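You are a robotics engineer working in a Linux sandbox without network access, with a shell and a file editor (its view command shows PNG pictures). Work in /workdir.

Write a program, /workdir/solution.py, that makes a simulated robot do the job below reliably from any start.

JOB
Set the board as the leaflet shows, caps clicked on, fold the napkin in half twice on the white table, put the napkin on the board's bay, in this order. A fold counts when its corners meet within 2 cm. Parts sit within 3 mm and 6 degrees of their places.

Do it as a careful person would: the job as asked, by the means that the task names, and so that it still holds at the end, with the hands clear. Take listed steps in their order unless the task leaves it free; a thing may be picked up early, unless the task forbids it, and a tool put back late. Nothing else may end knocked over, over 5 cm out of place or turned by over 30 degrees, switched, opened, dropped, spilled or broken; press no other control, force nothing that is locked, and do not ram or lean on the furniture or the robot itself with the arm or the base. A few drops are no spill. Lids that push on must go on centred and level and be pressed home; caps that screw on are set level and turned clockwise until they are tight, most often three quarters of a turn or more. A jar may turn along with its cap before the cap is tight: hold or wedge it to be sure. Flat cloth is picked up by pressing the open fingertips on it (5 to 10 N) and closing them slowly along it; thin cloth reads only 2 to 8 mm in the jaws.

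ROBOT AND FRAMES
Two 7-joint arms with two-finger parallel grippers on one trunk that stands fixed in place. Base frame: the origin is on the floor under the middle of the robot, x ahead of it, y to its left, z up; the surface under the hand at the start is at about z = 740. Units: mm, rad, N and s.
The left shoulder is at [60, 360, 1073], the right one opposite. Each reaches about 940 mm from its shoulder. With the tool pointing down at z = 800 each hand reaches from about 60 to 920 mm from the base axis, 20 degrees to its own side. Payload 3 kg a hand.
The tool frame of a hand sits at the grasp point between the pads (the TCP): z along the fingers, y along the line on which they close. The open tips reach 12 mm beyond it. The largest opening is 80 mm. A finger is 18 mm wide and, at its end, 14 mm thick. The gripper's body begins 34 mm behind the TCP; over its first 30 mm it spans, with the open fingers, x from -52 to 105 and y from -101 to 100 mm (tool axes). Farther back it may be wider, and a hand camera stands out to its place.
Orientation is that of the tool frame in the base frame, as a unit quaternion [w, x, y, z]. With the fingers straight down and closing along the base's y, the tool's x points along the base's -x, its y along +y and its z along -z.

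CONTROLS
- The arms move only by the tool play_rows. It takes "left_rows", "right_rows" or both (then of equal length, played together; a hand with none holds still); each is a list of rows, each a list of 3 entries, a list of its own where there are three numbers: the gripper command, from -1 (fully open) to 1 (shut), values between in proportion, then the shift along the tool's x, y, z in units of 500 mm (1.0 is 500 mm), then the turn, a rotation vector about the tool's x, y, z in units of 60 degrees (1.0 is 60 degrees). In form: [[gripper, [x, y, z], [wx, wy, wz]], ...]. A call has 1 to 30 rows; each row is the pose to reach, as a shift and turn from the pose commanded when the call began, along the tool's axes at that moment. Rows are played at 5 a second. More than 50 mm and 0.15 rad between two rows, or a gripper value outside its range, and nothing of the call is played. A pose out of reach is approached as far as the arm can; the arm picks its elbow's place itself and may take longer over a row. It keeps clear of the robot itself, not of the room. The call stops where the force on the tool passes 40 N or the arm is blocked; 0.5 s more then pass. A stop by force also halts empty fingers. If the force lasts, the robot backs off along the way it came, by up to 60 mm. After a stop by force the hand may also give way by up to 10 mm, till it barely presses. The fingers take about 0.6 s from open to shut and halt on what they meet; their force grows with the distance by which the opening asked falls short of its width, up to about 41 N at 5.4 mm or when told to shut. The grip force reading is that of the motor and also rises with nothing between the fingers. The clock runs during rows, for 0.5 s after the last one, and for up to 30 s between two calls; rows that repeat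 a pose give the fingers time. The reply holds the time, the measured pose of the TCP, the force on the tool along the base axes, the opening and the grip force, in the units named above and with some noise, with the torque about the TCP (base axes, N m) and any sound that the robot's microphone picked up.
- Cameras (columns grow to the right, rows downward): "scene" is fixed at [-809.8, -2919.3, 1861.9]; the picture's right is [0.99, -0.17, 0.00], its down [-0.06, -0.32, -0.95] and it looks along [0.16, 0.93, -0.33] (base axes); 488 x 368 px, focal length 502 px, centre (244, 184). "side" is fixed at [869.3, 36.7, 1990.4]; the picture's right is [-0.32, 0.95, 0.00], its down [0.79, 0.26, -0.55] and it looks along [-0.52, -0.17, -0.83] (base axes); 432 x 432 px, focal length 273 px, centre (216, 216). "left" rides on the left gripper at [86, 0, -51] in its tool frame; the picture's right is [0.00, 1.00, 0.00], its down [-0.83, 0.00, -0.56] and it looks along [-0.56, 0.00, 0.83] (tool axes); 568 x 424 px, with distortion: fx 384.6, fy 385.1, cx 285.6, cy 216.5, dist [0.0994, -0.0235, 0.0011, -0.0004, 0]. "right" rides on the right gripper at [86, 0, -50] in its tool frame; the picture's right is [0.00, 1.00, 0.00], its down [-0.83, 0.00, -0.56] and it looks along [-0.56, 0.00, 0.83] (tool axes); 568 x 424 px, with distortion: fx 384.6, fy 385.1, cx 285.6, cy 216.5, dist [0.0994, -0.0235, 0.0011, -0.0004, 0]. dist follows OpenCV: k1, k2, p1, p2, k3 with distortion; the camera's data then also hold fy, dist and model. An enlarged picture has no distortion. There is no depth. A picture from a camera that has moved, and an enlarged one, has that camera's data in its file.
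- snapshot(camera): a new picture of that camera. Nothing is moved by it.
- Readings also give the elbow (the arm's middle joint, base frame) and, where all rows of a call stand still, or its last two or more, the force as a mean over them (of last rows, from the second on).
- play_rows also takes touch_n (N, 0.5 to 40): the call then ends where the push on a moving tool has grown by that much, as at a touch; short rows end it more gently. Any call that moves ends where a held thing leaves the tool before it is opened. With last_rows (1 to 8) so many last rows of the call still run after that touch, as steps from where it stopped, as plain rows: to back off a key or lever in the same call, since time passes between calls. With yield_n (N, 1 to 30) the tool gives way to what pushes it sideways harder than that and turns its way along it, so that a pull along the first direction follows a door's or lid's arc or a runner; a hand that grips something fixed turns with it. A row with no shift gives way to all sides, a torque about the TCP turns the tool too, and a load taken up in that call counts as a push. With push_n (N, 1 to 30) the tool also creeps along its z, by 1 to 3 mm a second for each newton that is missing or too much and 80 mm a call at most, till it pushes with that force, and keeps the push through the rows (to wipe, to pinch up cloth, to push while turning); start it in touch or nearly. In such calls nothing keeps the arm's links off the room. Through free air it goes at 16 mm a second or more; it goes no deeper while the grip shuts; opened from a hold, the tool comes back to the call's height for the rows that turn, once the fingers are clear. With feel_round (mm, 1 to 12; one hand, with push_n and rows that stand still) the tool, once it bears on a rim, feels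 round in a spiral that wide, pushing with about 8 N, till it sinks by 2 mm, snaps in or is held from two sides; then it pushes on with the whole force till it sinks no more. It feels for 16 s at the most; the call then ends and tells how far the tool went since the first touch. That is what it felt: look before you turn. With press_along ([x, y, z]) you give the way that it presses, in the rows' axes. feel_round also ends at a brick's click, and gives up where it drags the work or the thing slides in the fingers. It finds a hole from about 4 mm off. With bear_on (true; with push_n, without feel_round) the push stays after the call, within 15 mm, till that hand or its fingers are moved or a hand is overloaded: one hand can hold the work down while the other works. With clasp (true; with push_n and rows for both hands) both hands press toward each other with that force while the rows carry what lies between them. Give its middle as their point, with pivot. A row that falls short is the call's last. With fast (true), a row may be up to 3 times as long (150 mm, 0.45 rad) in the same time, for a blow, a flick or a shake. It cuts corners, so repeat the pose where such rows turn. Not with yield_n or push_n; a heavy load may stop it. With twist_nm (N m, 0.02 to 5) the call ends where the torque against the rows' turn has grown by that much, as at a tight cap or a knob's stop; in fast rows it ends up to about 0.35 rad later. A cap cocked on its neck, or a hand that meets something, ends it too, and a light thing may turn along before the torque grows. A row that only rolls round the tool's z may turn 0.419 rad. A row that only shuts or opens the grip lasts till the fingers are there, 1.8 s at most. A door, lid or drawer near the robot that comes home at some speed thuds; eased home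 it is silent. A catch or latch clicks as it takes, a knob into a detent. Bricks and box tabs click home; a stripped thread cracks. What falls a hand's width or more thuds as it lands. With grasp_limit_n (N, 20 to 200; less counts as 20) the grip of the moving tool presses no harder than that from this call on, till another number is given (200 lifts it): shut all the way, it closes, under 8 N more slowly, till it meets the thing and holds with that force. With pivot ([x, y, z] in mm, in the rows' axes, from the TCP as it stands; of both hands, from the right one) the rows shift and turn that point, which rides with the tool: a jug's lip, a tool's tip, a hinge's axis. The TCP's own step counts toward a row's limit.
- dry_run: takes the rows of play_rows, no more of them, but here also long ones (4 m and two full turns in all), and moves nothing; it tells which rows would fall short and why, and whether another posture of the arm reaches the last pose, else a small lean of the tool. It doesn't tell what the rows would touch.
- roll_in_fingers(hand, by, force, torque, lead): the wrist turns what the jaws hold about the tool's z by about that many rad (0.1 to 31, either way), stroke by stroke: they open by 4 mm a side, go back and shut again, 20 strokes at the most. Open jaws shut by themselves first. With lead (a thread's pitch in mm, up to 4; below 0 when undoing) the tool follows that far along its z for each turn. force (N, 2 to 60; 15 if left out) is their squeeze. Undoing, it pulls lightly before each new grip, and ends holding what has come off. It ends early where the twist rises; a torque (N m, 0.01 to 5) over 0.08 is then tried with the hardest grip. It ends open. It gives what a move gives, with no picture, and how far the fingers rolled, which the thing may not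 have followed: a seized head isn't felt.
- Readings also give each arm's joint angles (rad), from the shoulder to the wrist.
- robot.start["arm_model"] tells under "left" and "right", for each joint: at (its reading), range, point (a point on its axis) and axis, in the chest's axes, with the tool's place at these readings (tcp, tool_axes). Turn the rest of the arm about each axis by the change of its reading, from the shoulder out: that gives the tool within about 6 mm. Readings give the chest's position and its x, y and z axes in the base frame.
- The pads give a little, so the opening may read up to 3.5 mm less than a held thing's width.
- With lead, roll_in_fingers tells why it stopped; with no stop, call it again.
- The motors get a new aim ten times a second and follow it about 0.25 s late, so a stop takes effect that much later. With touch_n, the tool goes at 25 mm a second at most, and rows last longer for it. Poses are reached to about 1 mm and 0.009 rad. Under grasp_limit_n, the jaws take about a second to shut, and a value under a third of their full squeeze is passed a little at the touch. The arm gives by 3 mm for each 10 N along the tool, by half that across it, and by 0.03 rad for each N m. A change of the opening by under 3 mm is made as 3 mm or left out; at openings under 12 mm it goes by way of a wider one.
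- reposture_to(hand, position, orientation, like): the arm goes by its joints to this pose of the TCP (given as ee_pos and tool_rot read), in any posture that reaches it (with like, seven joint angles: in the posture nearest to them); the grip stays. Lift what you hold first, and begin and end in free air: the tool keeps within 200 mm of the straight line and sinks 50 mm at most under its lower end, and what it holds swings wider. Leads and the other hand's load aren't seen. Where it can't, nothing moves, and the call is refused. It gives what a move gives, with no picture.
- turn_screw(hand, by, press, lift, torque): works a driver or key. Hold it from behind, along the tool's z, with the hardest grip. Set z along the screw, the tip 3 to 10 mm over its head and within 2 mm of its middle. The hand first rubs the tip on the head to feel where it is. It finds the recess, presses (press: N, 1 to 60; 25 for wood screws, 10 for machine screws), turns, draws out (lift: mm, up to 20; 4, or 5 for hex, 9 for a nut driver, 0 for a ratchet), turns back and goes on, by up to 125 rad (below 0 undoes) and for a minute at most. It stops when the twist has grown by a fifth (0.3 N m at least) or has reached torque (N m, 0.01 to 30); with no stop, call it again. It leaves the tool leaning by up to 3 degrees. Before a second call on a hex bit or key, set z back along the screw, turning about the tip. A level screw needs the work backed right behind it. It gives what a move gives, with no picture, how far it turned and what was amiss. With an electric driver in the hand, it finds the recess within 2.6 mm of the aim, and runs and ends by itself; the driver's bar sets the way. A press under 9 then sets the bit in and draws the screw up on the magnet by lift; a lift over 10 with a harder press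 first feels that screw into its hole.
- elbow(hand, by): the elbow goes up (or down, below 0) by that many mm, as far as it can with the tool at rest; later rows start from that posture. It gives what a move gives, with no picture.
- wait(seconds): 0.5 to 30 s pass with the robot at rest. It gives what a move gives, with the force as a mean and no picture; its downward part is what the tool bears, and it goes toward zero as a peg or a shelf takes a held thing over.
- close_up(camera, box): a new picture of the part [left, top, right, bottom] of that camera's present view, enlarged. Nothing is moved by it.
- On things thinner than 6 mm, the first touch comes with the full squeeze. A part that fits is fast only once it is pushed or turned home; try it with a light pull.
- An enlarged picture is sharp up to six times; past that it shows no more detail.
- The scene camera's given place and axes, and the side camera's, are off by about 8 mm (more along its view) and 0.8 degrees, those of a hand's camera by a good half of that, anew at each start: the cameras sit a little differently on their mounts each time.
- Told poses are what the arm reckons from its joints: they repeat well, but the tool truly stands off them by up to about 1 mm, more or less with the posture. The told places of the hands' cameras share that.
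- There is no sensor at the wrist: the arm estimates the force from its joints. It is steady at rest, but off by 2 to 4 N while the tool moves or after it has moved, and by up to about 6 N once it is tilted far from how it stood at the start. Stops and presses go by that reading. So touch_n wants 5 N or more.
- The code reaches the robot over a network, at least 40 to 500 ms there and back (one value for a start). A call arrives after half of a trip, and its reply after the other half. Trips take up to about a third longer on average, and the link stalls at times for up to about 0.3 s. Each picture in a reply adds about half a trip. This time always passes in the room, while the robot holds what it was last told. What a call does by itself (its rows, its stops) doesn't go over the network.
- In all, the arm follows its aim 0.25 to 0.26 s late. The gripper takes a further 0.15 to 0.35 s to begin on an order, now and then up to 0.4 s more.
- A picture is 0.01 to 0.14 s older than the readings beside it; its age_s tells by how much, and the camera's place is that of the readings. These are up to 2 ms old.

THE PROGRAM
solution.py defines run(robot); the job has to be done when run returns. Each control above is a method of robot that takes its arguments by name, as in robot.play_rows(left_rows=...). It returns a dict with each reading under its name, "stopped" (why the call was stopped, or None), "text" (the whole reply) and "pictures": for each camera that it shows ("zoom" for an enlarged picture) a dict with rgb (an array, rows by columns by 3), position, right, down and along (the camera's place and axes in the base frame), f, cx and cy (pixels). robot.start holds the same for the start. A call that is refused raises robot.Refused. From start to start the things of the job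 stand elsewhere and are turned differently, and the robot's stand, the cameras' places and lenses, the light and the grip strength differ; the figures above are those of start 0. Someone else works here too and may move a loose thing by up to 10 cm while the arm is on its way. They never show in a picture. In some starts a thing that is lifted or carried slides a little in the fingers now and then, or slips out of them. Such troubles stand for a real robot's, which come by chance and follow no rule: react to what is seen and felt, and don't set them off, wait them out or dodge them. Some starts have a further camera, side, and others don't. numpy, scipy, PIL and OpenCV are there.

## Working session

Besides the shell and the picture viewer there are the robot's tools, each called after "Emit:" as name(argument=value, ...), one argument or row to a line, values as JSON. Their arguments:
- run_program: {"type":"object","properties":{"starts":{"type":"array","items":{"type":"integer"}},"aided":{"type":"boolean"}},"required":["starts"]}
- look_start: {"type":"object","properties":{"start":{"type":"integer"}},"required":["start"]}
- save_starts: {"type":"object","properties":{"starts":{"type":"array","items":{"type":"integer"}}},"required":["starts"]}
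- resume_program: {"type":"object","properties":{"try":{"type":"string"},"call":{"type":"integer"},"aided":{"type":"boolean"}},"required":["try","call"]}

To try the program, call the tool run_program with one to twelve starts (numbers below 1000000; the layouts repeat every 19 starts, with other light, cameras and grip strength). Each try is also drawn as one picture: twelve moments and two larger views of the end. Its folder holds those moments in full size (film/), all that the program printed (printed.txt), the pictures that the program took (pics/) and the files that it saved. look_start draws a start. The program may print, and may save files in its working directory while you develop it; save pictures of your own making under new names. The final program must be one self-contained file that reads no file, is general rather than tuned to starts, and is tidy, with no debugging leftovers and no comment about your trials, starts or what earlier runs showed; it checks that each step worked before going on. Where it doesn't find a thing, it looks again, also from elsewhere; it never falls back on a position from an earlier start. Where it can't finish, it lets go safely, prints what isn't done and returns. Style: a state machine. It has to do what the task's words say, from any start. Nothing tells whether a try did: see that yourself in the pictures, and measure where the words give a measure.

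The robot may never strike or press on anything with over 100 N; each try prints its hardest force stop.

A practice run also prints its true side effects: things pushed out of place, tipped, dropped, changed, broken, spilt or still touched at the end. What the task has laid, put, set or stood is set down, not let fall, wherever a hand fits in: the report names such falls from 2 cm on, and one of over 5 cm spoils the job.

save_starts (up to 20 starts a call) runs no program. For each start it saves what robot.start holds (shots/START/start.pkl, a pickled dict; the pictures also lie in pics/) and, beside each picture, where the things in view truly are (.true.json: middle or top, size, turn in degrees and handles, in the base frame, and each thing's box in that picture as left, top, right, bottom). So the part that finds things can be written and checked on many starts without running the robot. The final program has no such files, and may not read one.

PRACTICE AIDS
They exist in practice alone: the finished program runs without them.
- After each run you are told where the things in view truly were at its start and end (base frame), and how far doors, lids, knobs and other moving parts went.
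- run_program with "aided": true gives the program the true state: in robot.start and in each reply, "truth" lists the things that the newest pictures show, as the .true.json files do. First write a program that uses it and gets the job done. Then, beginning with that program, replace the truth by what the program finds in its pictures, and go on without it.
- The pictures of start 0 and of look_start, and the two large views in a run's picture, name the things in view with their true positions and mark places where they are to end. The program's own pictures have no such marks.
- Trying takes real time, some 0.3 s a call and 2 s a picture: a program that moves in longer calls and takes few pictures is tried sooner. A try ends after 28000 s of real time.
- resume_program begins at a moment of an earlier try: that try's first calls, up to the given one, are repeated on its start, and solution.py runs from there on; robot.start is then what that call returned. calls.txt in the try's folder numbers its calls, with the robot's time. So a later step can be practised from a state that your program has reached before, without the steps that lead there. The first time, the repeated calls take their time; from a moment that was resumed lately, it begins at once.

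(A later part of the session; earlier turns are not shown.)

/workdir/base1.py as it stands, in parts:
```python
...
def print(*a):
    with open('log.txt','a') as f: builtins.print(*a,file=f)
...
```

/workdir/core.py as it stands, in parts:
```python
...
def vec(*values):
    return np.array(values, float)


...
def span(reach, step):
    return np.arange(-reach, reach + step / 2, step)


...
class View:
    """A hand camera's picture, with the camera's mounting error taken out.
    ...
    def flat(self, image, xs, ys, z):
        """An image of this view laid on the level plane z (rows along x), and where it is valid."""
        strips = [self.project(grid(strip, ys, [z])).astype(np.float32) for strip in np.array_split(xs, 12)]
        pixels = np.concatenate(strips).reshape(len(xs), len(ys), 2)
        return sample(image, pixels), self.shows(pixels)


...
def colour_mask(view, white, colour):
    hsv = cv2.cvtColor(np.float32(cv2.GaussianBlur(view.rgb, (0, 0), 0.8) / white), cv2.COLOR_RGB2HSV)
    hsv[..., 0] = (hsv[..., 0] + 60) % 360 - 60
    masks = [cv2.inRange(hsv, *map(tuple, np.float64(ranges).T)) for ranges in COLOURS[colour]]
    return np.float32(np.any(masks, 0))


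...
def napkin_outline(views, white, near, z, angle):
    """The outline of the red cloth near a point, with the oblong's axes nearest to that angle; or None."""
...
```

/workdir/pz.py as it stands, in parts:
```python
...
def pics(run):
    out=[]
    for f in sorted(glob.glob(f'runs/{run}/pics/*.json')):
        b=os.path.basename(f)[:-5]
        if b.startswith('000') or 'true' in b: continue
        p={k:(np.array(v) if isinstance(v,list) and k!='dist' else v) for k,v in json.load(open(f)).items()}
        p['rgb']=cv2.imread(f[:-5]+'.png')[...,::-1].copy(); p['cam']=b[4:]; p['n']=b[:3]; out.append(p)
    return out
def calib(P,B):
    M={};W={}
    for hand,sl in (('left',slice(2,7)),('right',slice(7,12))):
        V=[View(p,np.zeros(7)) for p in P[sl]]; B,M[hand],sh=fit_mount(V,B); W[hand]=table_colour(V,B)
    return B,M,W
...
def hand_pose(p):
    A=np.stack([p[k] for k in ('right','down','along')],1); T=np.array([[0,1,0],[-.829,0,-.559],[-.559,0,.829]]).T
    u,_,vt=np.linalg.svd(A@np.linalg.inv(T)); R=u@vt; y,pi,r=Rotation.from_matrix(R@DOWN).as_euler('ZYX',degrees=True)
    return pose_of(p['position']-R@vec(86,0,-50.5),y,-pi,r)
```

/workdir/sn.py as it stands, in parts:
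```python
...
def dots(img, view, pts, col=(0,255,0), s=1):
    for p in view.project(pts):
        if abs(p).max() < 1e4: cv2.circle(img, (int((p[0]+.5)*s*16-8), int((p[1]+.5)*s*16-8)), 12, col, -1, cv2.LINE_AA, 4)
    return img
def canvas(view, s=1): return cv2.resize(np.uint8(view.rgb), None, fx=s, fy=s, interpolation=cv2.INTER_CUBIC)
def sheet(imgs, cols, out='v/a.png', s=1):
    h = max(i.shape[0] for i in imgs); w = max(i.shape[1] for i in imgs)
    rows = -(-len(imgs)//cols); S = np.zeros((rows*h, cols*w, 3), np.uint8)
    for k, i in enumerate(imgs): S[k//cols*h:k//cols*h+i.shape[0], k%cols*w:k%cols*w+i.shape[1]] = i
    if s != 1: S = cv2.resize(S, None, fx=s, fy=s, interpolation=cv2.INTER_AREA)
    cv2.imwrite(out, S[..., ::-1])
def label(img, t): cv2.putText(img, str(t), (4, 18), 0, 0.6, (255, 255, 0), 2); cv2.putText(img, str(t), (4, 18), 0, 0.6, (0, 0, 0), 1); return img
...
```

Emit:
run_program(
  starts=[1026,1028,1029,1030,1031,1033,1034,1037,1038,1040,1042,1044],
)

```text
start 1026: the program ran to its end; ended at 721 s after 382 calls; force stops 0; side effects: none; picture: runs/051_start1026/film.png
truly, at the start (base frame, mm): small martini glass middle [675.0, 221.0, 796.0], turned 63.0 degrees; copper cup middle [652.0, -4.0, 761.0], turned 176.0 degrees; olive dish middle [451.0, -311.0, 753.0], turned 173.0 degrees; vermouth atomiser middle [384.0, -331.0, 778.0], turned -99.0 degrees; small carafe middle [777.0, -339.0, 784.0], turned -33.0 degrees; carafe stopper middle [765.0, 179.0, 752.0], turned 30.0 degrees; atomiser cap middle [721.0, -190.0, 752.0], turned -12.0 degrees; napkin middle [478.0, 105.0, 740.0], its own corners [[345.0, 241.0, 741.0], [341.0, -19.0, 742.0], [604.0, -26.0, 741.0], [608.0, 234.0, 741.0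]], 100% lying open; white table top [675.0, 410.0, 740.0], turned 90.0 degrees; board's bay top [450.0, -160.0, 753.0], turned -90.0 degrees; lemon bitters bottle middle [525.0, -495.0, 792.0], turned 12.0 degrees; orange dasher middle [464.0, -520.0, 772.0], turned 90.0 degrees; plum bitters bottle middle [607.0, -495.0, 792.0], turned 12.0 degrees; martini board middle [515.0, -160.0, 751.0], turned -90.0 degrees; blue dust cap middle [412.0, -520.0, 757.0], turned 90.0 degrees; small holder middle [660.0, 104.0, 746.0], turned -90.0 degrees
truly, at the end (base frame, mm): small martini glass middle [640.0, -96.0, 809.0], turned 38.0 degrees; copper cup middle [641.0, -222.0, 774.0], turned 144.0 degrees; olive dish middle [581.0, -155.0, 766.0], turned 133.0 degrees; vermouth atomiser middle [573.0, -233.0, 791.0], turned -63.0 degrees; small carafe middle [640.0, -222.0, 801.0], turned -21.0 degrees; atomiser cap middle [573.0, -233.0, 823.0], turned 24.0 degrees; napkin middle [469.0, -157.0, 757.0], its own corners [[478.0, -71.0, 757.0], [479.0, -67.0, 754.0], [479.0, -76.0, 755.0], [490.0, -74.0, 755.0]], 27% lying open; white table top [675.0, 410.0, 740.0], turned 90.0 degrees; board's bay top [450.0, -160.0, 753.0], turned -90.0 degrees; green dasher middle [464.0, -570.0, 772.0], turned 90.0 degrees; purple dasher middle [464.0, -620.0, 772.0], turned 90.0 degrees; red dust cap middle [412.0, -570.0, 757.0], turned 90.0 degrees; yellow dust cap middle [412.0, -620.0, 757.0], turned 90.0 degrees; orange dasher middle [464.0, -520.0, 772.0], turned 90.0 degrees; blue dust cap middle [412.0, -520.0, 757.0], turned 90.0 degrees; lemon bitters bottle middle [525.0, -495.0, 792.0], turned 12.0 degrees
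The board is set and the napkin lies in its bay.

start 1028: the program ran to its end; ended at 666 s after 359 calls; force stops 0; side effects: none; picture: runs/051_start1028/film.png
truly, at the start (base frame, mm): small martini glass middle [785.0, 134.0, 796.0], turned -175.0 degrees; copper cup middle [778.0, -26.0, 761.0], turned 86.0 degrees; olive dish middle [707.0, -414.0, 753.0], turned -30.0 degrees; vermouth atomiser middle [626.0, -387.0, 778.0], turned -37.0 degrees; small carafe middle [775.0, -312.0, 784.0], turned -162.0 degrees; carafe stopper middle [762.0, -199.0, 752.0], turned -86.0 degrees; atomiser cap middle [632.0, -71.0, 752.0], turned -122.0 degrees; napkin middle [508.0, 109.0, 740.0], its own corners [[383.0, 253.0, 741.0], [364.0, -6.0, 742.0], [626.0, -30.0, 741.0], [645.0, 230.0, 741.0]], 100% lying open; white table top [725.0, 360.0, 740.0], turned 90.0 degrees; board's bay top [500.0, -210.0, 753.0], turned -90.0 degrees; lemon bitters bottle middle [575.0, -545.0, 792.0], turned 12.0 degrees; orange dasher middle [514.0, -570.0, 772.0], turned 90.0 degrees; plum bitters bottle middle [657.0, -545.0, 792.0], turned 12.0 degrees; blue dust cap middle [462.0, -570.0, 757.0], turned 90.0 degrees; martini board middle [565.0, -210.0, 751.0], turned -90.0 degrees; small holder middle [710.0, 54.0, 746.0], turned -90.0 degrees
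truly, at the end (base frame, mm): small martini glass middle [690.0, -144.0, 809.0], turned 164.0 degrees; copper cup middle [691.0, -272.0, 774.0], turned 75.0 degrees; olive dish middle [631.0, -205.0, 766.0], turned 30.0 degrees; vermouth atomiser middle [624.0, -284.0, 791.0], turned -62.0 degrees; small carafe middle [692.0, -272.0, 801.0], turned -158.0 degrees; atomiser cap middle [624.0, -284.0, 823.0], turned 154.0 degrees; napkin middle [495.0, -209.0, 757.0], its own corners [[475.0, -121.0, 760.0], [483.0, -125.0, 754.0], [478.0, -131.0, 755.0], [487.0, -122.0, 754.0]], 27% lying open; white table top [725.0, 360.0, 740.0], turned 90.0 degrees; board's bay top [500.0, -210.0, 753.0], turned -90.0 degrees; blue dust cap middle [462.0, -570.0, 757.0], turned 90.0 degrees; red dust cap middle [462.0, -620.0, 757.0], turned 90.0 degrees; orange dasher middle [514.0, -570.0, 772.0], turned 90.0 degrees; green dasher middle [514.0, -620.0, 772.0], turned 90.0 degrees; yellow dust cap middle [462.0, -670.0, 757.0], turned 90.0 degrees; purple dasher middle [514.0, -670.0, 772.0], turned 90.0 degrees; lemon bitters bottle middle [575.0, -545.0, 792.0], turned 12.0 degrees
The board is set and the napkin lies in its bay.

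start 1029: the program ran to its end; ended at 931 s after 443 calls; force stops 0; side effects: none; picture: runs/051_start1029/film.png
truly, at the start (base frame, mm): small martini glass middle [855.0, 405.0, 796.0], turned -81.0 degrees; copper cup middle [835.0, 103.0, 761.0], turned 161.0 degrees; olive dish middle [632.0, -213.0, 753.0], turned -172.0 degrees; vermouth atomiser middle [541.0, -228.0, 778.0], turned -148.0 degrees; small carafe middle [847.0, -214.0, 784.0], turned 24.0 degrees; carafe stopper middle [716.0, 207.0, 753.0], turned -82.0 degrees; atomiser cap middle [866.0, -131.0, 752.0], turned -118.0 degrees; napkin middle [628.0, 205.0, 740.0], its own corners [[495.0, 341.0, 741.0], [491.0, 81.0, 742.0], [754.0, 74.0, 741.0], [758.0, 334.0, 741.0]], 100% lying open; white table top [825.0, 510.0, 740.0], turned 90.0 degrees; board's bay top [600.0, -60.0, 753.0], turned -90.0 degrees; martini board middle [665.0, -60.0, 751.0], turned -90.0 degrees; blue dust cap middle [562.0, -420.0, 757.0], turned 90.0 degrees; lemon bitters bottle middle [675.0, -395.0, 792.0], turned 12.0 degrees; orange dasher middle [614.0, -420.0, 772.0], turned 90.0 degrees; green dasher middle [614.0, -470.0, 772.0], turned 90.0 degrees; plum bitters bottle middle [757.0, -395.0, 792.0], turned 12.0 degrees
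truly, at the end (base frame, mm): small martini glass middle [790.0, 5.0, 809.0], turned -110.0 degrees; copper cup middle [790.0, -121.0, 774.0], turned 121.0 degrees; olive dish middle [731.0, -55.0, 766.0], turned 148.0 degrees; vermouth atomiser middle [723.0, -133.0, 791.0], turned -116.0 degrees; small carafe middle [790.0, -121.0, 801.0], turned 34.0 degrees; atomiser cap middle [723.0, -133.0, 823.0], turned -146.0 degrees; napkin middle [609.0, -58.0, 756.0], its own corners [[616.0, 28.0, 757.0], [616.0, 32.0, 754.0], [615.0, 23.0, 755.0], [623.0, 26.0, 754.0]], 28% lying open; white table top [825.0, 510.0, 740.0], turned 90.0 degrees; board's bay top [600.0, -60.0, 753.0], turned -90.0 degrees; purple dust cap middle [562.0, -570.0, 757.0], turned 90.0 degrees; orange dust cap middle [562.0, -620.0, 757.0], turned 90.0 degrees; yellow dust cap middle [562.0, -520.0, 757.0], turned 90.0 degrees; red dust cap middle [562.0, -470.0, 757.0], turned 90.0 degrees; red dasher middle [614.0, -570.0, 772.0], turned 90.0 degrees; blue dasher middle [614.0, -620.0, 772.0], turned 90.0 degrees; dasher holder middle [588.0, -545.0, 747.0], turned -90.0 degrees
The board is set and the napkin lies in its bay.

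start 1030: the program ran to its end; ended at 680 s after 379 calls; force stops 0; side effects: none; picture: runs/051_start1030/film.png
truly, at the start (base frame, mm): small martini glass middle [794.0, 380.0, 796.0], turned -77.0 degrees; copper cup middle [833.0, 134.0, 761.0], turned 65.0 degrees; olive dish middle [677.0, -332.0, 753.0], turned -16.0 degrees; vermouth atomiser middle [440.0, -304.0, 778.0], turned 8.0 degrees; small carafe middle [494.0, -256.0, 784.0], turned 173.0 degrees; carafe stopper middle [669.0, 131.0, 753.0], turned -117.0 degrees; atomiser cap middle [617.0, 114.0, 753.0], turned -172.0 degrees; napkin middle [578.0, 155.0, 740.0], its own corners [[445.0, 291.0, 741.0], [441.0, 31.0, 742.0], [704.0, 24.0, 741.0], [708.0, 284.0, 741.0]], 100% lying open; white table top [775.0, 460.0, 740.0], turned 90.0 degrees; board's bay top [550.0, -110.0, 753.0], turned -90.0 degrees; martini board middle [615.0, -110.0, 751.0], turned -90.0 degrees; lemon bitters bottle middle [625.0, -445.0, 792.0], turned 12.0 degrees; orange dasher middle [564.0, -470.0, 772.0], turned 90.0 degrees; blue dust cap middle [512.0, -470.0, 757.0], turned 90.0 degrees; small holder middle [760.0, 154.0, 746.0], turned -90.0 degrees; plum bitters bottle middle [707.0, -445.0, 792.0], turned 12.0 degrees
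truly, at the end (base frame, mm): small martini glass middle [740.0, -45.0, 809.0], turned -109.0 degrees; copper cup middle [740.0, -171.0, 774.0], turned 32.0 degrees; olive dish middle [681.0, -105.0, 766.0], turned 58.0 degrees; small carafe middle [739.0, -172.0, 801.0], turned 176.0 degrees; napkin middle [613.0, 120.0, 741.0], its own corners [[488.0, 258.0, 741.0], [477.0, 0.0, 742.0], [726.0, -4.0, 741.0], [743.0, 241.0, 741.0]], 98% lying open; white table top [775.0, 460.0, 740.0], turned 90.0 degrees; board's bay top [550.0, -110.0, 753.0], turned -90.0 degrees; yellow dust cap middle [512.0, -570.0, 757.0], turned 90.0 degrees; purple dust cap middle [512.0, -620.0, 757.0], turned 90.0 degrees; red dust cap middle [512.0, -520.0, 757.0], turned 90.0 degrees; orange dust cap middle [512.0, -670.0, 757.0], turned 90.0 degrees; purple dasher middle [564.0, -570.0, 772.0], turned 90.0 degrees; red dasher middle [564.0, -620.0, 772.0], turned 90.0 degrees; green dasher middle [564.0, -520.0, 772.0], turned 90.0 degrees; dasher holder middle [538.0, -595.0, 747.0], turned -90.0 degrees; blue dust cap middle [512.0, -470.0, 757.0], turned 90.0 degrees
pinch_middle: the napkin is not where it was seen
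pinch_middle: the napkin is not where it was seen
pinch_middle: the napkin is not where it was seen
pinch_middle: the napkin is not where it was seen
pinch_middle: the napkin is not where it was seen
pinch_middle: the napkin is not where it was seen
Not done: napkin.

start 1031: the program ran to its end; ended at 1042 s after 505 calls; force stops 0; side effects: none; picture: runs/051_start1031/film.png
truly, at the start (base frame, mm): small martini glass middle [817.0, 171.0, 796.0], turned 115.0 degrees; copper cup middle [769.0, -1.0, 761.0], turned -139.0 degrees; olive dish middle [547.0, -333.0, 753.0], turned -118.0 degrees; vermouth atomiser middle [438.0, -355.0, 778.0], turned -178.0 degrees; small carafe middle [777.0, -99.0, 784.0], turned 155.0 degrees; carafe stopper middle [727.0, 289.0, 752.0], turned 71.0 degrees; atomiser cap middle [782.0, 162.0, 752.0], turned 30.0 degrees; napkin middle [517.0, 113.0, 740.0], its own corners [[362.0, 224.0, 741.0], [402.0, -32.0, 742.0], [662.0, 5.0, 741.0], [622.0, 262.0, 741.0]], 100% lying open; white table top [725.0, 410.0, 740.0], turned 90.0 degrees; board's bay top [500.0, -160.0, 753.0], turned -90.0 degrees; martini board middle [565.0, -160.0, 751.0], turned -90.0 degrees; lemon bitters bottle middle [575.0, -495.0, 792.0], turned 12.0 degrees; plum bitters bottle middle [657.0, -495.0, 792.0], turned 12.0 degrees; orange bitters bottle middle [740.0, -495.0, 792.0], turned 0.0 degrees; leaflet middle [937.0, -104.0, 873.0], turned -94.0 degrees; small holder middle [717.0, 124.0, 746.0], turned -83.0 degrees
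truly, at the end (base frame, mm): small martini glass middle [689.0, -95.0, 809.0], turned 93.0 degrees; copper cup middle [690.0, -221.0, 774.0], turned -169.0 degrees; olive dish middle [631.0, -156.0, 766.0], turned -101.0 degrees; vermouth atomiser middle [624.0, -233.0, 791.0], turned -146.0 degrees; small carafe middle [689.0, -222.0, 801.0], turned 148.0 degrees; napkin middle [503.0, 114.0, 744.0], its own corners [[492.0, 202.0, 747.0], [504.0, 194.0, 741.0], [500.0, 197.0, 741.0], [502.0, 198.0, 742.0]], 27% lying open; white table top [725.0, 410.0, 740.0], turned 90.0 degrees; board's bay top [500.0, -160.0, 753.0], turned -90.0 degrees; red dust cap middle [462.0, -570.0, 757.0], turned 90.0 degrees; yellow dust cap middle [462.0, -620.0, 757.0], turned 90.0 degrees; green dasher middle [514.0, -570.0, 772.0], turned 90.0 degrees; blue dust cap middle [462.0, -520.0, 757.0], turned 90.0 degrees; purple dasher middle [514.0, -620.0, 772.0], turned 90.0 degrees; orange dasher middle [514.0, -520.0, 772.0], turned 90.0 degrees; purple dust cap middle [462.0, -670.0, 757.0], turned 90.0 degrees; red dasher middle [514.0, -670.0, 772.0], turned 90.0 degrees
grasp: the stopper is not under the fingers
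pinch_corner: the fingers did not take the corner cleanly
pinch_corner: the fingers did not take the corner cleanly
pinch_corner: the fingers did not take the corner cleanly
pinch_corner: the fingers did not take the corner cleanly
pinch_corner: the fingers did not take the corner cleanly
pinch_corner: the fingers did not take the corner cleanly
Not done: napkin.

start 1033: the program ran to its end; ended at 721 s after 399 calls; force stops 1, the hardest at 40 N; side effects: none; picture: runs/051_start1033/film.png
truly, at the start (base frame, mm): small martini glass middle [716.0, 170.0, 796.0], turned 74.0 degrees; copper cup middle [680.0, 8.0, 761.0], turned 87.0 degrees; olive dish middle [425.0, -388.0, 753.0], turned -1.0 degrees; vermouth atomiser middle [556.0, -375.0, 778.0], turned 139.0 degrees; small carafe middle [633.0, -383.0, 784.0], turned -142.0 degrees; atomiser cap middle [588.0, 165.0, 750.0], turned -163.0 degrees; napkin middle [406.0, 65.0, 740.0], its own corners [[285.0, 212.0, 741.0], [259.0, -47.0, 742.0], [520.0, -76.0, 741.0], [546.0, 182.0, 741.0]], 100% lying open; white table top [625.0, 360.0, 740.0], turned 90.0 degrees; board's bay top [400.0, -210.0, 753.0], turned -90.0 degrees; small holder middle [603.0, 88.0, 746.0], turned -77.0 degrees; plum bitters bottle middle [557.0, -545.0, 792.0], turned 12.0 degrees; lemon bitters bottle middle [475.0, -545.0, 792.0], turned 12.0 degrees; orange bitters bottle middle [640.0, -545.0, 792.0], turned 0.0 degrees; martini board middle [465.0, -210.0, 751.0], turned -90.0 degrees; leaflet middle [841.0, -189.0, 873.0], turned -93.0 degrees
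truly, at the end (base frame, mm): small martini glass middle [590.0, -145.0, 809.0], turned 46.0 degrees; copper cup middle [590.0, -272.0, 774.0], turned 94.0 degrees; olive dish middle [531.0, -206.0, 766.0], turned 12.0 degrees; vermouth atomiser middle [524.0, -284.0, 791.0], turned 174.0 degrees; small carafe middle [589.0, -272.0, 801.0], turned -132.0 degrees; atomiser cap middle [524.0, -283.0, 824.0], turned -166.0 degrees; napkin middle [383.0, -213.0, 758.0], its own corners [[347.0, -140.0, 757.0], [362.0, -128.0, 754.0], [361.0, -125.0, 755.0], [355.0, -136.0, 756.0]], 28% lying open; white table top [625.0, 360.0, 740.0], turned 90.0 degrees; board's bay top [400.0, -210.0, 753.0], turned -90.0 degrees; lemon bitters bottle middle [475.0, -545.0, 792.0], turned 12.0 degrees; orange dasher middle [414.0, -570.0, 772.0], turned 90.0 degrees; green dasher middle [414.0, -620.0, 772.0], turned 90.0 degrees; blue dust cap middle [362.0, -570.0, 757.0], turned 90.0 degrees; purple dasher middle [414.0, -670.0, 772.0], turned 90.0 degrees; green t-shirt middle [454.0, 551.0, 753.0], its own corners (two of the hem, then the upper outer ends) [[648.0, 326.0, 742.0], [649.0, 746.0, 741.0], [329.0, 805.0, 752.0], [344.0, 318.0, 776.0]], the middle of its top edge [317.0, 562.0, 743.0], 45% lying open; red dust cap middle [362.0, -620.0, 757.0], turned 90.0 degrees
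grasp: the cup is not under the fingers
The board is set and the napkin lies in its bay.

start 1034: the program ran to its end; ended at 750 s after 378 calls; force stops 0; side effects: none; picture: runs/051_start1034/film.png
truly, at the start (base frame, mm): small martini glass middle [673.0, 282.0, 796.0], turned 179.0 degrees; copper cup middle [767.0, 4.0, 761.0], turned 90.0 degrees; olive dish middle [890.0, -331.0, 753.0], turned -113.0 degrees; vermouth atomiser middle [630.0, -325.0, 778.0], turned 69.0 degrees; small carafe middle [567.0, -312.0, 784.0], turned 20.0 degrees; carafe stopper middle [671.0, 9.0, 753.0], turned -179.0 degrees; atomiser cap middle [844.0, 197.0, 752.0], turned -22.0 degrees; napkin middle [578.0, 105.0, 740.0], its own corners [[445.0, 241.0, 741.0], [441.0, -19.0, 742.0], [704.0, -26.0, 741.0], [708.0, 234.0, 741.0]], 100% lying open; white table top [775.0, 410.0, 740.0], turned 90.0 degrees; board's bay top [550.0, -160.0, 753.0], turned -90.0 degrees; orange dust cap middle [512.0, -720.0, 757.0], turned 90.0 degrees; purple dust cap middle [512.0, -670.0, 757.0], turned 90.0 degrees; blue dasher middle [564.0, -720.0, 772.0], turned 90.0 degrees; red dasher middle [564.0, -670.0, 772.0], turned 90.0 degrees; yellow dust cap middle [512.0, -620.0, 757.0], turned 90.0 degrees; dasher holder middle [538.0, -645.0, 747.0], turned -90.0 degrees
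truly, at the end (base frame, mm): small martini glass middle [741.0, -96.0, 809.0], turned 153.0 degrees; copper cup middle [740.0, -221.0, 774.0], turned 145.0 degrees; olive dish middle [680.0, -155.0, 766.0], turned -162.0 degrees; vermouth atomiser middle [674.0, -234.0, 791.0], turned 37.0 degrees; small carafe middle [741.0, -221.0, 801.0], turned 25.0 degrees; atomiser cap middle [674.0, -234.0, 823.0], turned -55.0 degrees; napkin middle [543.0, -161.0, 757.0], its own corners [[524.0, -75.0, 759.0], [529.0, -75.0, 754.0], [528.0, -83.0, 755.0], [535.0, -75.0, 754.0]], 27% lying open; white table top [775.0, 410.0, 740.0], turned 90.0 degrees; board's bay top [550.0, -160.0, 753.0], turned -90.0 degrees; red dust cap middle [512.0, -570.0, 757.0], turned 90.0 degrees; yellow dust cap middle [512.0, -620.0, 757.0], turned 90.0 degrees; blue dust cap middle [512.0, -520.0, 757.0], turned 90.0 degrees; purple dust cap middle [512.0, -670.0, 757.0], turned 90.0 degrees; green dasher middle [564.0, -570.0, 772.0], turned 90.0 degrees; purple dasher middle [564.0, -620.0, 772.0], turned 90.0 degrees; orange dasher middle [564.0, -520.0, 772.0], turned 90.0 degrees
The board is set and the napkin lies in its bay.

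start 1037: the program ran to its end; ended at 610 s after 342 calls; force stops 0; side effects: none; picture: runs/051_start1037/film.png
truly, at the start (base frame, mm): small martini glass middle [633.0, 299.0, 796.0], turned -55.0 degrees; copper cup middle [674.0, -1.0, 761.0], turned 172.0 degrees; olive dish middle [507.0, -335.0, 753.0], turned 180.0 degrees; vermouth atomiser middle [647.0, -304.0, 778.0], turned 41.0 degrees; small carafe middle [742.0, -360.0, 784.0], turned -57.0 degrees; carafe stopper middle [535.0, 109.0, 753.0], turned 116.0 degrees; atomiser cap middle [726.0, -186.0, 752.0], turned -120.0 degrees; napkin middle [478.0, 105.0, 740.0], its own corners [[345.0, 241.0, 741.0], [341.0, -19.0, 742.0], [604.0, -26.0, 741.0], [608.0, 234.0, 741.0]], 100% lying open; white table top [675.0, 410.0, 740.0], turned 90.0 degrees; board's bay top [450.0, -160.0, 753.0], turned -90.0 degrees; small holder middle [660.0, 104.0, 746.0], turned -90.0 degrees; lemon bitters bottle middle [525.0, -495.0, 792.0], turned 12.0 degrees; plum bitters bottle middle [607.0, -495.0, 792.0], turned 12.0 degrees; orange dasher middle [464.0, -520.0, 772.0], turned 90.0 degrees; martini board middle [515.0, -160.0, 751.0], turned -90.0 degrees; orange bitters bottle middle [690.0, -495.0, 792.0], turned 0.0 degrees
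truly, at the end (base frame, mm): small martini glass middle [641.0, -96.0, 809.0], turned -87.0 degrees; copper cup middle [641.0, -222.0, 774.0], turned 160.0 degrees; olive dish middle [581.0, -156.0, 766.0], turned -179.0 degrees; vermouth atomiser middle [573.0, -235.0, 791.0], turned 129.0 degrees; small carafe middle [640.0, -222.0, 801.0], turned -79.0 degrees; atomiser cap middle [573.0, -235.0, 823.0], turned -91.0 degrees; napkin middle [466.0, -158.0, 757.0], its own corners [[477.0, -70.0, 761.0], [479.0, -68.0, 754.0], [477.0, -78.0, 755.0], [486.0, -75.0, 755.0]], 27% lying open; white table top [675.0, 410.0, 740.0], turned 90.0 degrees; board's bay top [450.0, -160.0, 753.0], turned -90.0 degrees; green dasher middle [464.0, -570.0, 772.0], turned 90.0 degrees; purple dasher middle [464.0, -620.0, 772.0], turned 90.0 degrees; red dust cap middle [412.0, -570.0, 757.0], turned 90.0 degrees; orange dasher middle [464.0, -520.0, 772.0], turned 90.0 degrees; yellow dust cap middle [412.0, -620.0, 757.0], turned 90.0 degrees; blue dust cap middle [412.0, -520.0, 757.0], turned 90.0 degrees; lemon bitters bottle middle [525.0, -495.0, 792.0], turned 12.0 degrees
The board is set and the napkin lies in its bay.

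start 1038: the program ran to its end; ended at 698 s after 353 calls; force stops 0; side effects: none; picture: runs/051_start1038/film.png
truly, at the start (base frame, mm): small martini glass middle [812.0, 380.0, 796.0], turned -36.0 degrees; copper cup middle [639.0, 455.0, 761.0], turned 118.0 degrees; olive dish middle [650.0, -183.0, 753.0], turned 70.0 degrees; vermouth atomiser middle [487.0, -179.0, 778.0], turned -68.0 degrees; small carafe middle [782.0, -111.0, 784.0], turned 27.0 degrees; carafe stopper middle [611.0, 302.0, 753.0], turned 10.0 degrees; atomiser cap middle [621.0, 189.0, 753.0], turned -64.0 degrees; napkin middle [528.0, 255.0, 740.0], its own corners [[395.0, 391.0, 741.0], [391.0, 131.0, 742.0], [654.0, 124.0, 741.0], [657.0, 384.0, 741.0]], 100% lying open; white table top [725.0, 560.0, 740.0], turned 90.0 degrees; board's bay top [500.0, -10.0, 753.0], turned -90.0 degrees; lemon bitters bottle middle [575.0, -345.0, 792.0], turned 12.0 degrees; martini board middle [565.0, -10.0, 751.0], turned -90.0 degrees; small holder middle [710.0, 254.0, 746.0], turned -90.0 degrees; orange dasher middle [514.0, -370.0, 772.0], turned 90.0 degrees; plum bitters bottle middle [657.0, -345.0, 792.0], turned 12.0 degrees; blue dust cap middle [462.0, -370.0, 757.0], turned 90.0 degrees
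truly, at the end (base frame, mm): small martini glass middle [689.0, 55.0, 809.0], turned -64.0 degrees; copper cup middle [691.0, -72.0, 774.0], turned 73.0 degrees; olive dish middle [631.0, -5.0, 766.0], turned 60.0 degrees; vermouth atomiser middle [623.0, -84.0, 791.0], turned -45.0 degrees; small carafe middle [690.0, -73.0, 801.0], turned 32.0 degrees; atomiser cap middle [623.0, -84.0, 823.0], turned -86.0 degrees; napkin middle [519.0, -7.0, 757.0], its own corners [[530.0, 79.0, 762.0], [533.0, 82.0, 754.0], [532.0, 73.0, 755.0], [542.0, 75.0, 754.0]], 27% lying open; white table top [725.0, 560.0, 740.0], turned 90.0 degrees; board's bay top [500.0, -10.0, 753.0], turned -90.0 degrees; orange dust cap middle [462.0, -570.0, 757.0], turned 90.0 degrees; blue dasher middle [514.0, -570.0, 772.0], turned 90.0 degrees; purple dust cap middle [462.0, -520.0, 757.0], turned 90.0 degrees; red dasher middle [514.0, -520.0, 772.0], turned 90.0 degrees; yellow dust cap middle [462.0, -470.0, 757.0], turned 90.0 degrees; purple dasher middle [514.0, -470.0, 772.0], turned 90.0 degrees; dasher holder middle [488.0, -495.0, 747.0], turned -90.0 degrees
The board is set and the napkin lies in its bay.

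start 1040: the program ran to its end; ended at 684 s after 383 calls; force stops 0; side effects: none; picture: runs/051_start1040/film.png
truly, at the start (base frame, mm): small martini glass middle [802.0, 279.0, 796.0], turned -32.0 degrees; copper cup middle [676.0, 400.0, 761.0], turned 44.0 degrees; olive dish middle [590.0, -276.0, 753.0], turned -87.0 degrees; vermouth atomiser middle [513.0, -299.0, 778.0], turned 52.0 degrees; small carafe middle [731.0, -273.0, 784.0], turned 60.0 degrees; carafe stopper middle [743.0, 54.0, 752.0], turned 101.0 degrees; atomiser cap middle [608.0, 111.0, 753.0], turned -43.0 degrees; napkin middle [528.0, 155.0, 740.0], its own corners [[395.0, 291.0, 741.0], [391.0, 31.0, 742.0], [654.0, 24.0, 741.0], [658.0, 284.0, 741.0]], 100% lying open; white table top [725.0, 460.0, 740.0], turned 90.0 degrees; board's bay top [500.0, -110.0, 753.0], turned -90.0 degrees; lemon bitters bottle middle [575.0, -445.0, 792.0], turned 12.0 degrees; small holder middle [710.0, 154.0, 746.0], turned -90.0 degrees; plum bitters bottle middle [657.0, -445.0, 792.0], turned 12.0 degrees; martini board middle [565.0, -110.0, 751.0], turned -90.0 degrees; orange dasher middle [514.0, -470.0, 772.0], turned 90.0 degrees; orange bitters bottle middle [740.0, -445.0, 792.0], turned 0.0 degrees
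truly, at the end (base frame, mm): small martini glass middle [690.0, -45.0, 809.0], turned -58.0 degrees; copper cup middle [691.0, -171.0, 774.0], turned -122.0 degrees; olive dish middle [631.0, -105.0, 766.0], turned -62.0 degrees; vermouth atomiser middle [624.0, -183.0, 791.0], turned 91.0 degrees; small carafe middle [691.0, -172.0, 801.0], turned 72.0 degrees; atomiser cap middle [623.0, -183.0, 824.0], turned -65.0 degrees; napkin middle [514.0, -109.0, 757.0], its own corners [[527.0, -23.0, 757.0], [529.0, -19.0, 754.0], [526.0, -29.0, 755.0], [536.0, -26.0, 754.0]], 27% lying open; white table top [725.0, 460.0, 740.0], turned 90.0 degrees; board's bay top [500.0, -110.0, 753.0], turned -90.0 degrees; yellow dust cap middle [462.0, -570.0, 757.0], turned 90.0 degrees; purple dust cap middle [462.0, -620.0, 757.0], turned 90.0 degrees; purple dasher middle [514.0, -570.0, 772.0], turned 90.0 degrees; red dust cap middle [462.0, -520.0, 757.0], turned 90.0 degrees; red dasher middle [514.0, -620.0, 772.0], turned 90.0 degrees; green dasher middle [514.0, -520.0, 772.0], turned 90.0 degrees; orange dust cap middle [462.0, -670.0, 757.0], turned 90.0 degrees
The board is set and the napkin lies in its bay.

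start 1042: the program ran to its end; ended at 657 s after 376 calls; force stops 0; side effects: none; picture: runs/051_start1042/film.png
truly, at the start (base frame, mm): small martini glass middle [696.0, 198.0, 796.0], turned 175.0 degrees; copper cup middle [587.0, -7.0, 761.0], turned 92.0 degrees; olive dish middle [484.0, -322.0, 753.0], turned -49.0 degrees; vermouth atomiser middle [308.0, -356.0, 778.0], turned -62.0 degrees; small carafe middle [617.0, -333.0, 784.0], turned -51.0 degrees; atomiser cap middle [530.0, 204.0, 753.0], turned -122.0 degrees; napkin middle [428.0, 105.0, 740.0], its own corners [[295.0, 241.0, 741.0], [291.0, -19.0, 742.0], [554.0, -26.0, 741.0], [558.0, 234.0, 741.0]], 100% lying open; white table top [625.0, 410.0, 740.0], turned 90.0 degrees; board's bay top [400.0, -160.0, 753.0], turned -90.0 degrees; martini board middle [465.0, -160.0, 751.0], turned -90.0 degrees; leaflet middle [768.0, -132.0, 873.0], turned -92.0 degrees; small holder middle [610.0, 104.0, 746.0], turned -90.0 degrees; plum bitters bottle middle [557.0, -495.0, 792.0], turned 12.0 degrees; lemon bitters bottle middle [475.0, -495.0, 792.0], turned 12.0 degrees; orange bitters bottle middle [640.0, -495.0, 792.0], turned 0.0 degrees
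truly, at the end (base frame, mm): small martini glass middle [590.0, -95.0, 809.0], turned 148.0 degrees; copper cup middle [590.0, -222.0, 774.0], turned 28.0 degrees; olive dish middle [531.0, -156.0, 766.0], turned -51.0 degrees; vermouth atomiser middle [523.0, -233.0, 791.0], turned -23.0 degrees; small carafe middle [588.0, -222.0, 801.0], turned -39.0 degrees; atomiser cap middle [523.0, -233.0, 823.0], turned -156.0 degrees; napkin middle [397.0, -164.0, 758.0], its own corners [[397.0, -86.0, 765.0], [392.0, -71.0, 754.0], [397.0, -75.0, 755.0], [402.0, -85.0, 756.0]], 28% lying open; white table top [625.0, 410.0, 740.0], turned 90.0 degrees; board's bay top [400.0, -160.0, 753.0], turned -90.0 degrees; green dasher middle [414.0, -570.0, 772.0], turned 90.0 degrees; purple dasher middle [414.0, -620.0, 772.0], turned 90.0 degrees; lemon bitters bottle middle [475.0, -495.0, 792.0], turned 12.0 degrees; orange dasher middle [414.0, -520.0, 772.0], turned 90.0 degrees; red dust cap middle [362.0, -570.0, 757.0], turned 90.0 degrees; red dasher middle [414.0, -670.0, 772.0], turned 90.0 degrees; yellow dust cap middle [362.0, -620.0, 757.0], turned 90.0 degrees
pinch_corner: the fingers did not take the corner cleanly
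The board is set and the napkin lies in its bay.

start 1044: the program ran to its end; ended at 684 s after 367 calls; force stops 0; side effects: none; picture: runs/051_start1044/film.png
truly, at the start (base frame, mm): small martini glass middle [758.0, 372.0, 796.0], turned 76.0 degrees; copper cup middle [750.0, 109.0, 761.0], turned 95.0 degrees; olive dish middle [524.0, -258.0, 753.0], turned 114.0 degrees; vermouth atomiser middle [830.0, -225.0, 778.0], turned -42.0 degrees; small carafe middle [684.0, -211.0, 784.0], turned -136.0 degrees; carafe stopper middle [667.0, 71.0, 752.0], turned 81.0 degrees; atomiser cap middle [837.0, 261.0, 752.0], turned 7.0 degrees; napkin middle [573.0, 264.0, 740.0], its own corners [[426.0, 386.0, 741.0], [448.0, 127.0, 742.0], [710.0, 146.0, 741.0], [688.0, 405.0, 741.0]], 100% lying open; white table top [775.0, 510.0, 740.0], turned 90.0 degrees; board's bay top [550.0, -60.0, 753.0], turned -90.0 degrees; lemon bitters bottle middle [625.0, -395.0, 792.0], turned 12.0 degrees; small holder middle [760.0, 204.0, 746.0], turned -90.0 degrees; martini board middle [615.0, -60.0, 751.0], turned -90.0 degrees; orange dasher middle [564.0, -420.0, 772.0], turned 90.0 degrees; blue dust cap middle [512.0, -420.0, 757.0], turned 90.0 degrees; plum bitters bottle middle [707.0, -395.0, 792.0], turned 12.0 degrees
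truly, at the end (base frame, mm): small martini glass middle [740.0, 5.0, 809.0], turned 47.0 degrees; copper cup middle [741.0, -122.0, 774.0], turned 115.0 degrees; olive dish middle [680.0, -56.0, 766.0], turned 74.0 degrees; vermouth atomiser middle [673.0, -133.0, 791.0], turned -2.0 degrees; small carafe middle [741.0, -122.0, 801.0], turned -130.0 degrees; atomiser cap middle [673.0, -133.0, 823.0], turned -25.0 degrees; napkin middle [527.0, -65.0, 757.0], its own corners [[489.0, 14.0, 761.0], [487.0, 9.0, 754.0], [487.0, 5.0, 755.0], [495.0, 18.0, 754.0]], 26% lying open; white table top [775.0, 510.0, 740.0], turned 90.0 degrees; board's bay top [550.0, -60.0, 753.0], turned -90.0 degrees; purple dust cap middle [512.0, -570.0, 757.0], turned 90.0 degrees; orange dust cap middle [512.0, -620.0, 757.0], turned 90.0 degrees; yellow dust cap middle [512.0, -520.0, 757.0], turned 90.0 degrees; red dasher middle [564.0, -570.0, 772.0], turned 90.0 degrees; blue dasher middle [564.0, -620.0, 772.0], turned 90.0 degrees; purple dasher middle [564.0, -520.0, 772.0], turned 90.0 degrees; red dust cap middle [512.0, -470.0, 757.0], turned 90.0 degrees
The board is set and the napkin lies in its bay.
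```

```bash
cd /workdir; python pz.py 051_start1030 4 0.6 -14 -6; python - <<'E'
from pz import *
P=pics('051_start1030')
for i in range(len(P)-16,len(P)): print(i,P[i]['n'],P[i]['cam'],hand_pose(P[i]))
E
```

```text
56 331 right [ 687.6 -110.3 1010.7    0.9  -14.7    0.3]
57 334 right [ 692.2 -123.7 1010.7   41.2  -14.9    0. ]
58 338 left [ 591.6  190.2 1043.2    0.1  -24.7   -0.1]
59 341 left [ 490.6  190.5 1058.1    0.1  -25.2   -0.1]
60 344 left [ 661.   190.1 1062.8    0.   -19.7    0.2]
61 350 right [601.9   7.8 761.   86.8   0.1  -0.1]
62 358 left [ 637.2  119.9 1041.8   -0.4  -24.8    0.3]
63 364 right [601.5   9.1 761.2  86.8   0.3   0.1]
64 372 left [ 636.2  122.1 1042.8   -0.1  -24.9    0.3]
65 378 right [602.1   8.  761.4  87.2   0.3   0. ]
66 386 left [ 636.3  122.4 1043.7    0.1  -24.8    0.3]
67 391 right [601.9   8.  760.5  87.1   0.3   0.2]
68 400 left [ 637.2  123.2 1043.7    0.   -25.    -0.1]
69 405 right [601.3   8.7 761.4  86.9   0.3   0.2]
70 414 left [ 636.9  123.6 1043.5   -0.4  -25.    -0.2]
71 419 right [601.7   9.1 761.6  87.3  -0.    0.1]
```

View /workdir/v/a.png

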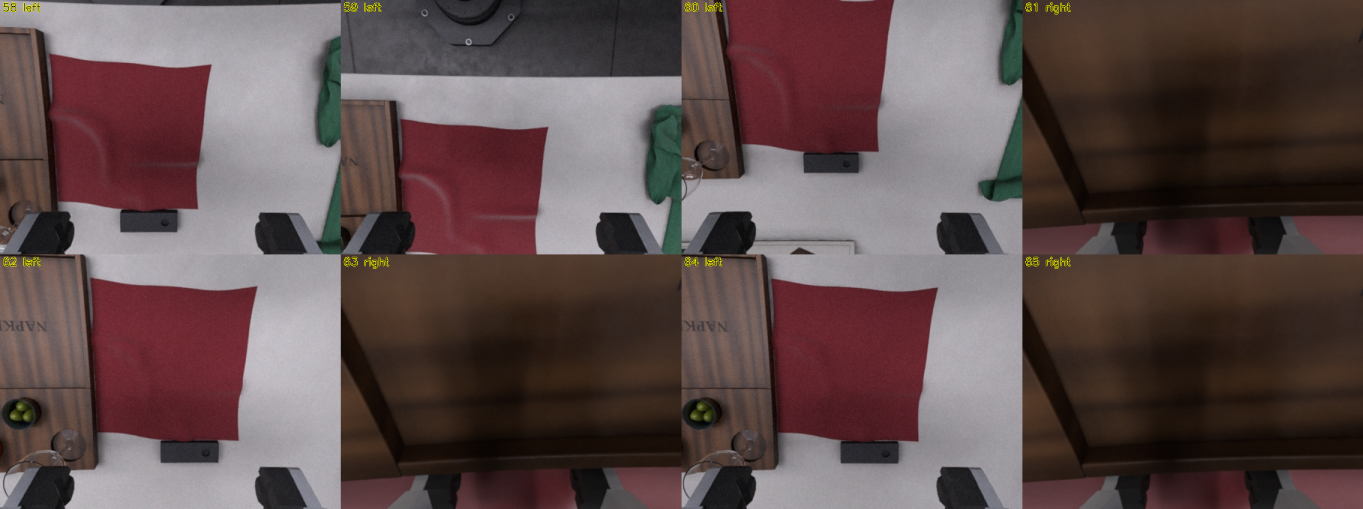

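```bash
cd /workdir; python - <<'E'
from pz import *
P=pics('051_start1030'); B,M,W=calib(P,vec(615,-110,0))
C=np.array([[445,291,741],[441,31,742],[704,24,741],[708,284,741.]]); pts=np.concatenate([a+(b-a)*np.linspace(0,1,12)[:,None] for a,b in zip(C,np.roll(C,1,0))])
ims=[]
for i in range(18,59):
    v=View(P[i],M[P[i]['cam']]); red=colour_mask(v,W[P[i]['cam']],'red').mean()
    if red>0.03: ims.append(label(dots(canvas(v),v,pts),'%d call %s'%(i,P[i]['n'])))
print(len(ims)); sheet(ims[-15:],5,s=0.5)
E
```

```text
13
```

View /workdir/v/a.png

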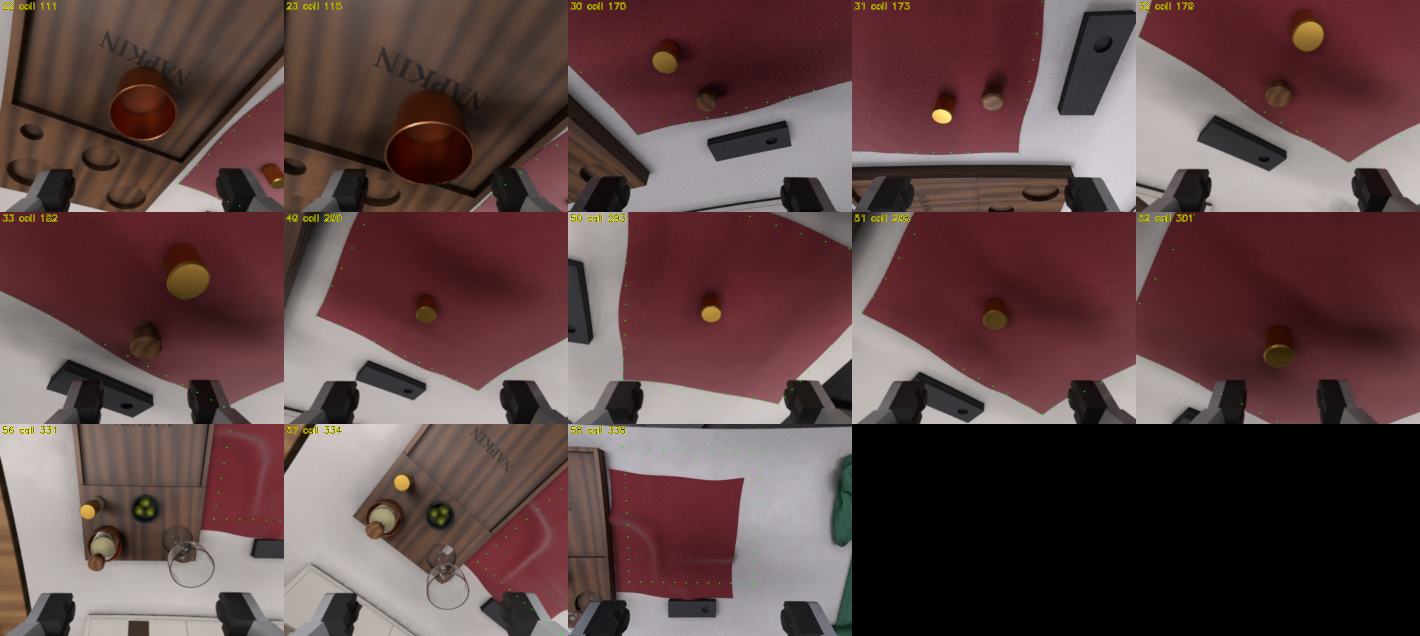

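```bash
cd /workdir; cat > t47.py <<'E'
# napkin views of a final run
from pz import *
run=sys.argv[1]; P=pics(run); B,M,W=calib(P,vec(*map(float,sys.argv[2:4]),0)); ims=[]
for i in range(len(P)-int(sys.argv[4]),len(P)):
    h=hand_pose(P[i])
    if P[i]['cam']=='left' and h[2]>900:
        v=View(P[i],M['left']); near=v.eye+v.axes[:,2]*(740-v.eye[2])/v.axes[2,2]
        k=napkin_outline([v],W['left'],near,743,0)
        if k is None or k.size.max()>200: continue
        print(i,P[i]['n'],k.middle,round(k.angle,1),k.size)
        im,_=v.flat(v.rgb,k.middle[0]+span(115,.5)[::-1],k.middle[1]+span(115,.5)[::-1],744)
        ims.append(label(np.uint8(255*(im/255).clip(0,1)**.6).copy(),i))
sheet(ims,4,s=float(sys.argv[5]))
E
python t47.py 051_start1031 565 -160 22 0.8
```

```text
80 460 [500.8  61.1 740. ] 0.0 [138. 134.]
82 471 [503.5  88.5 740. ] -45.0 [140.3 132.5]
84 486 [503.3  84.1 740. ] -45.0 [137.5 132.5]
86 500 [503.3  89.8 740. ] -42.2 [139.2 131.9]
88 515 [504.1  95.4 740. ] -43.9 [139.  131.9]
90 529 [503.8  99.6 740. ] -42.8 [139.8 130.4]
92 544 [504.8 104.3 740. ] -42.1 [141.2 130.2]
```

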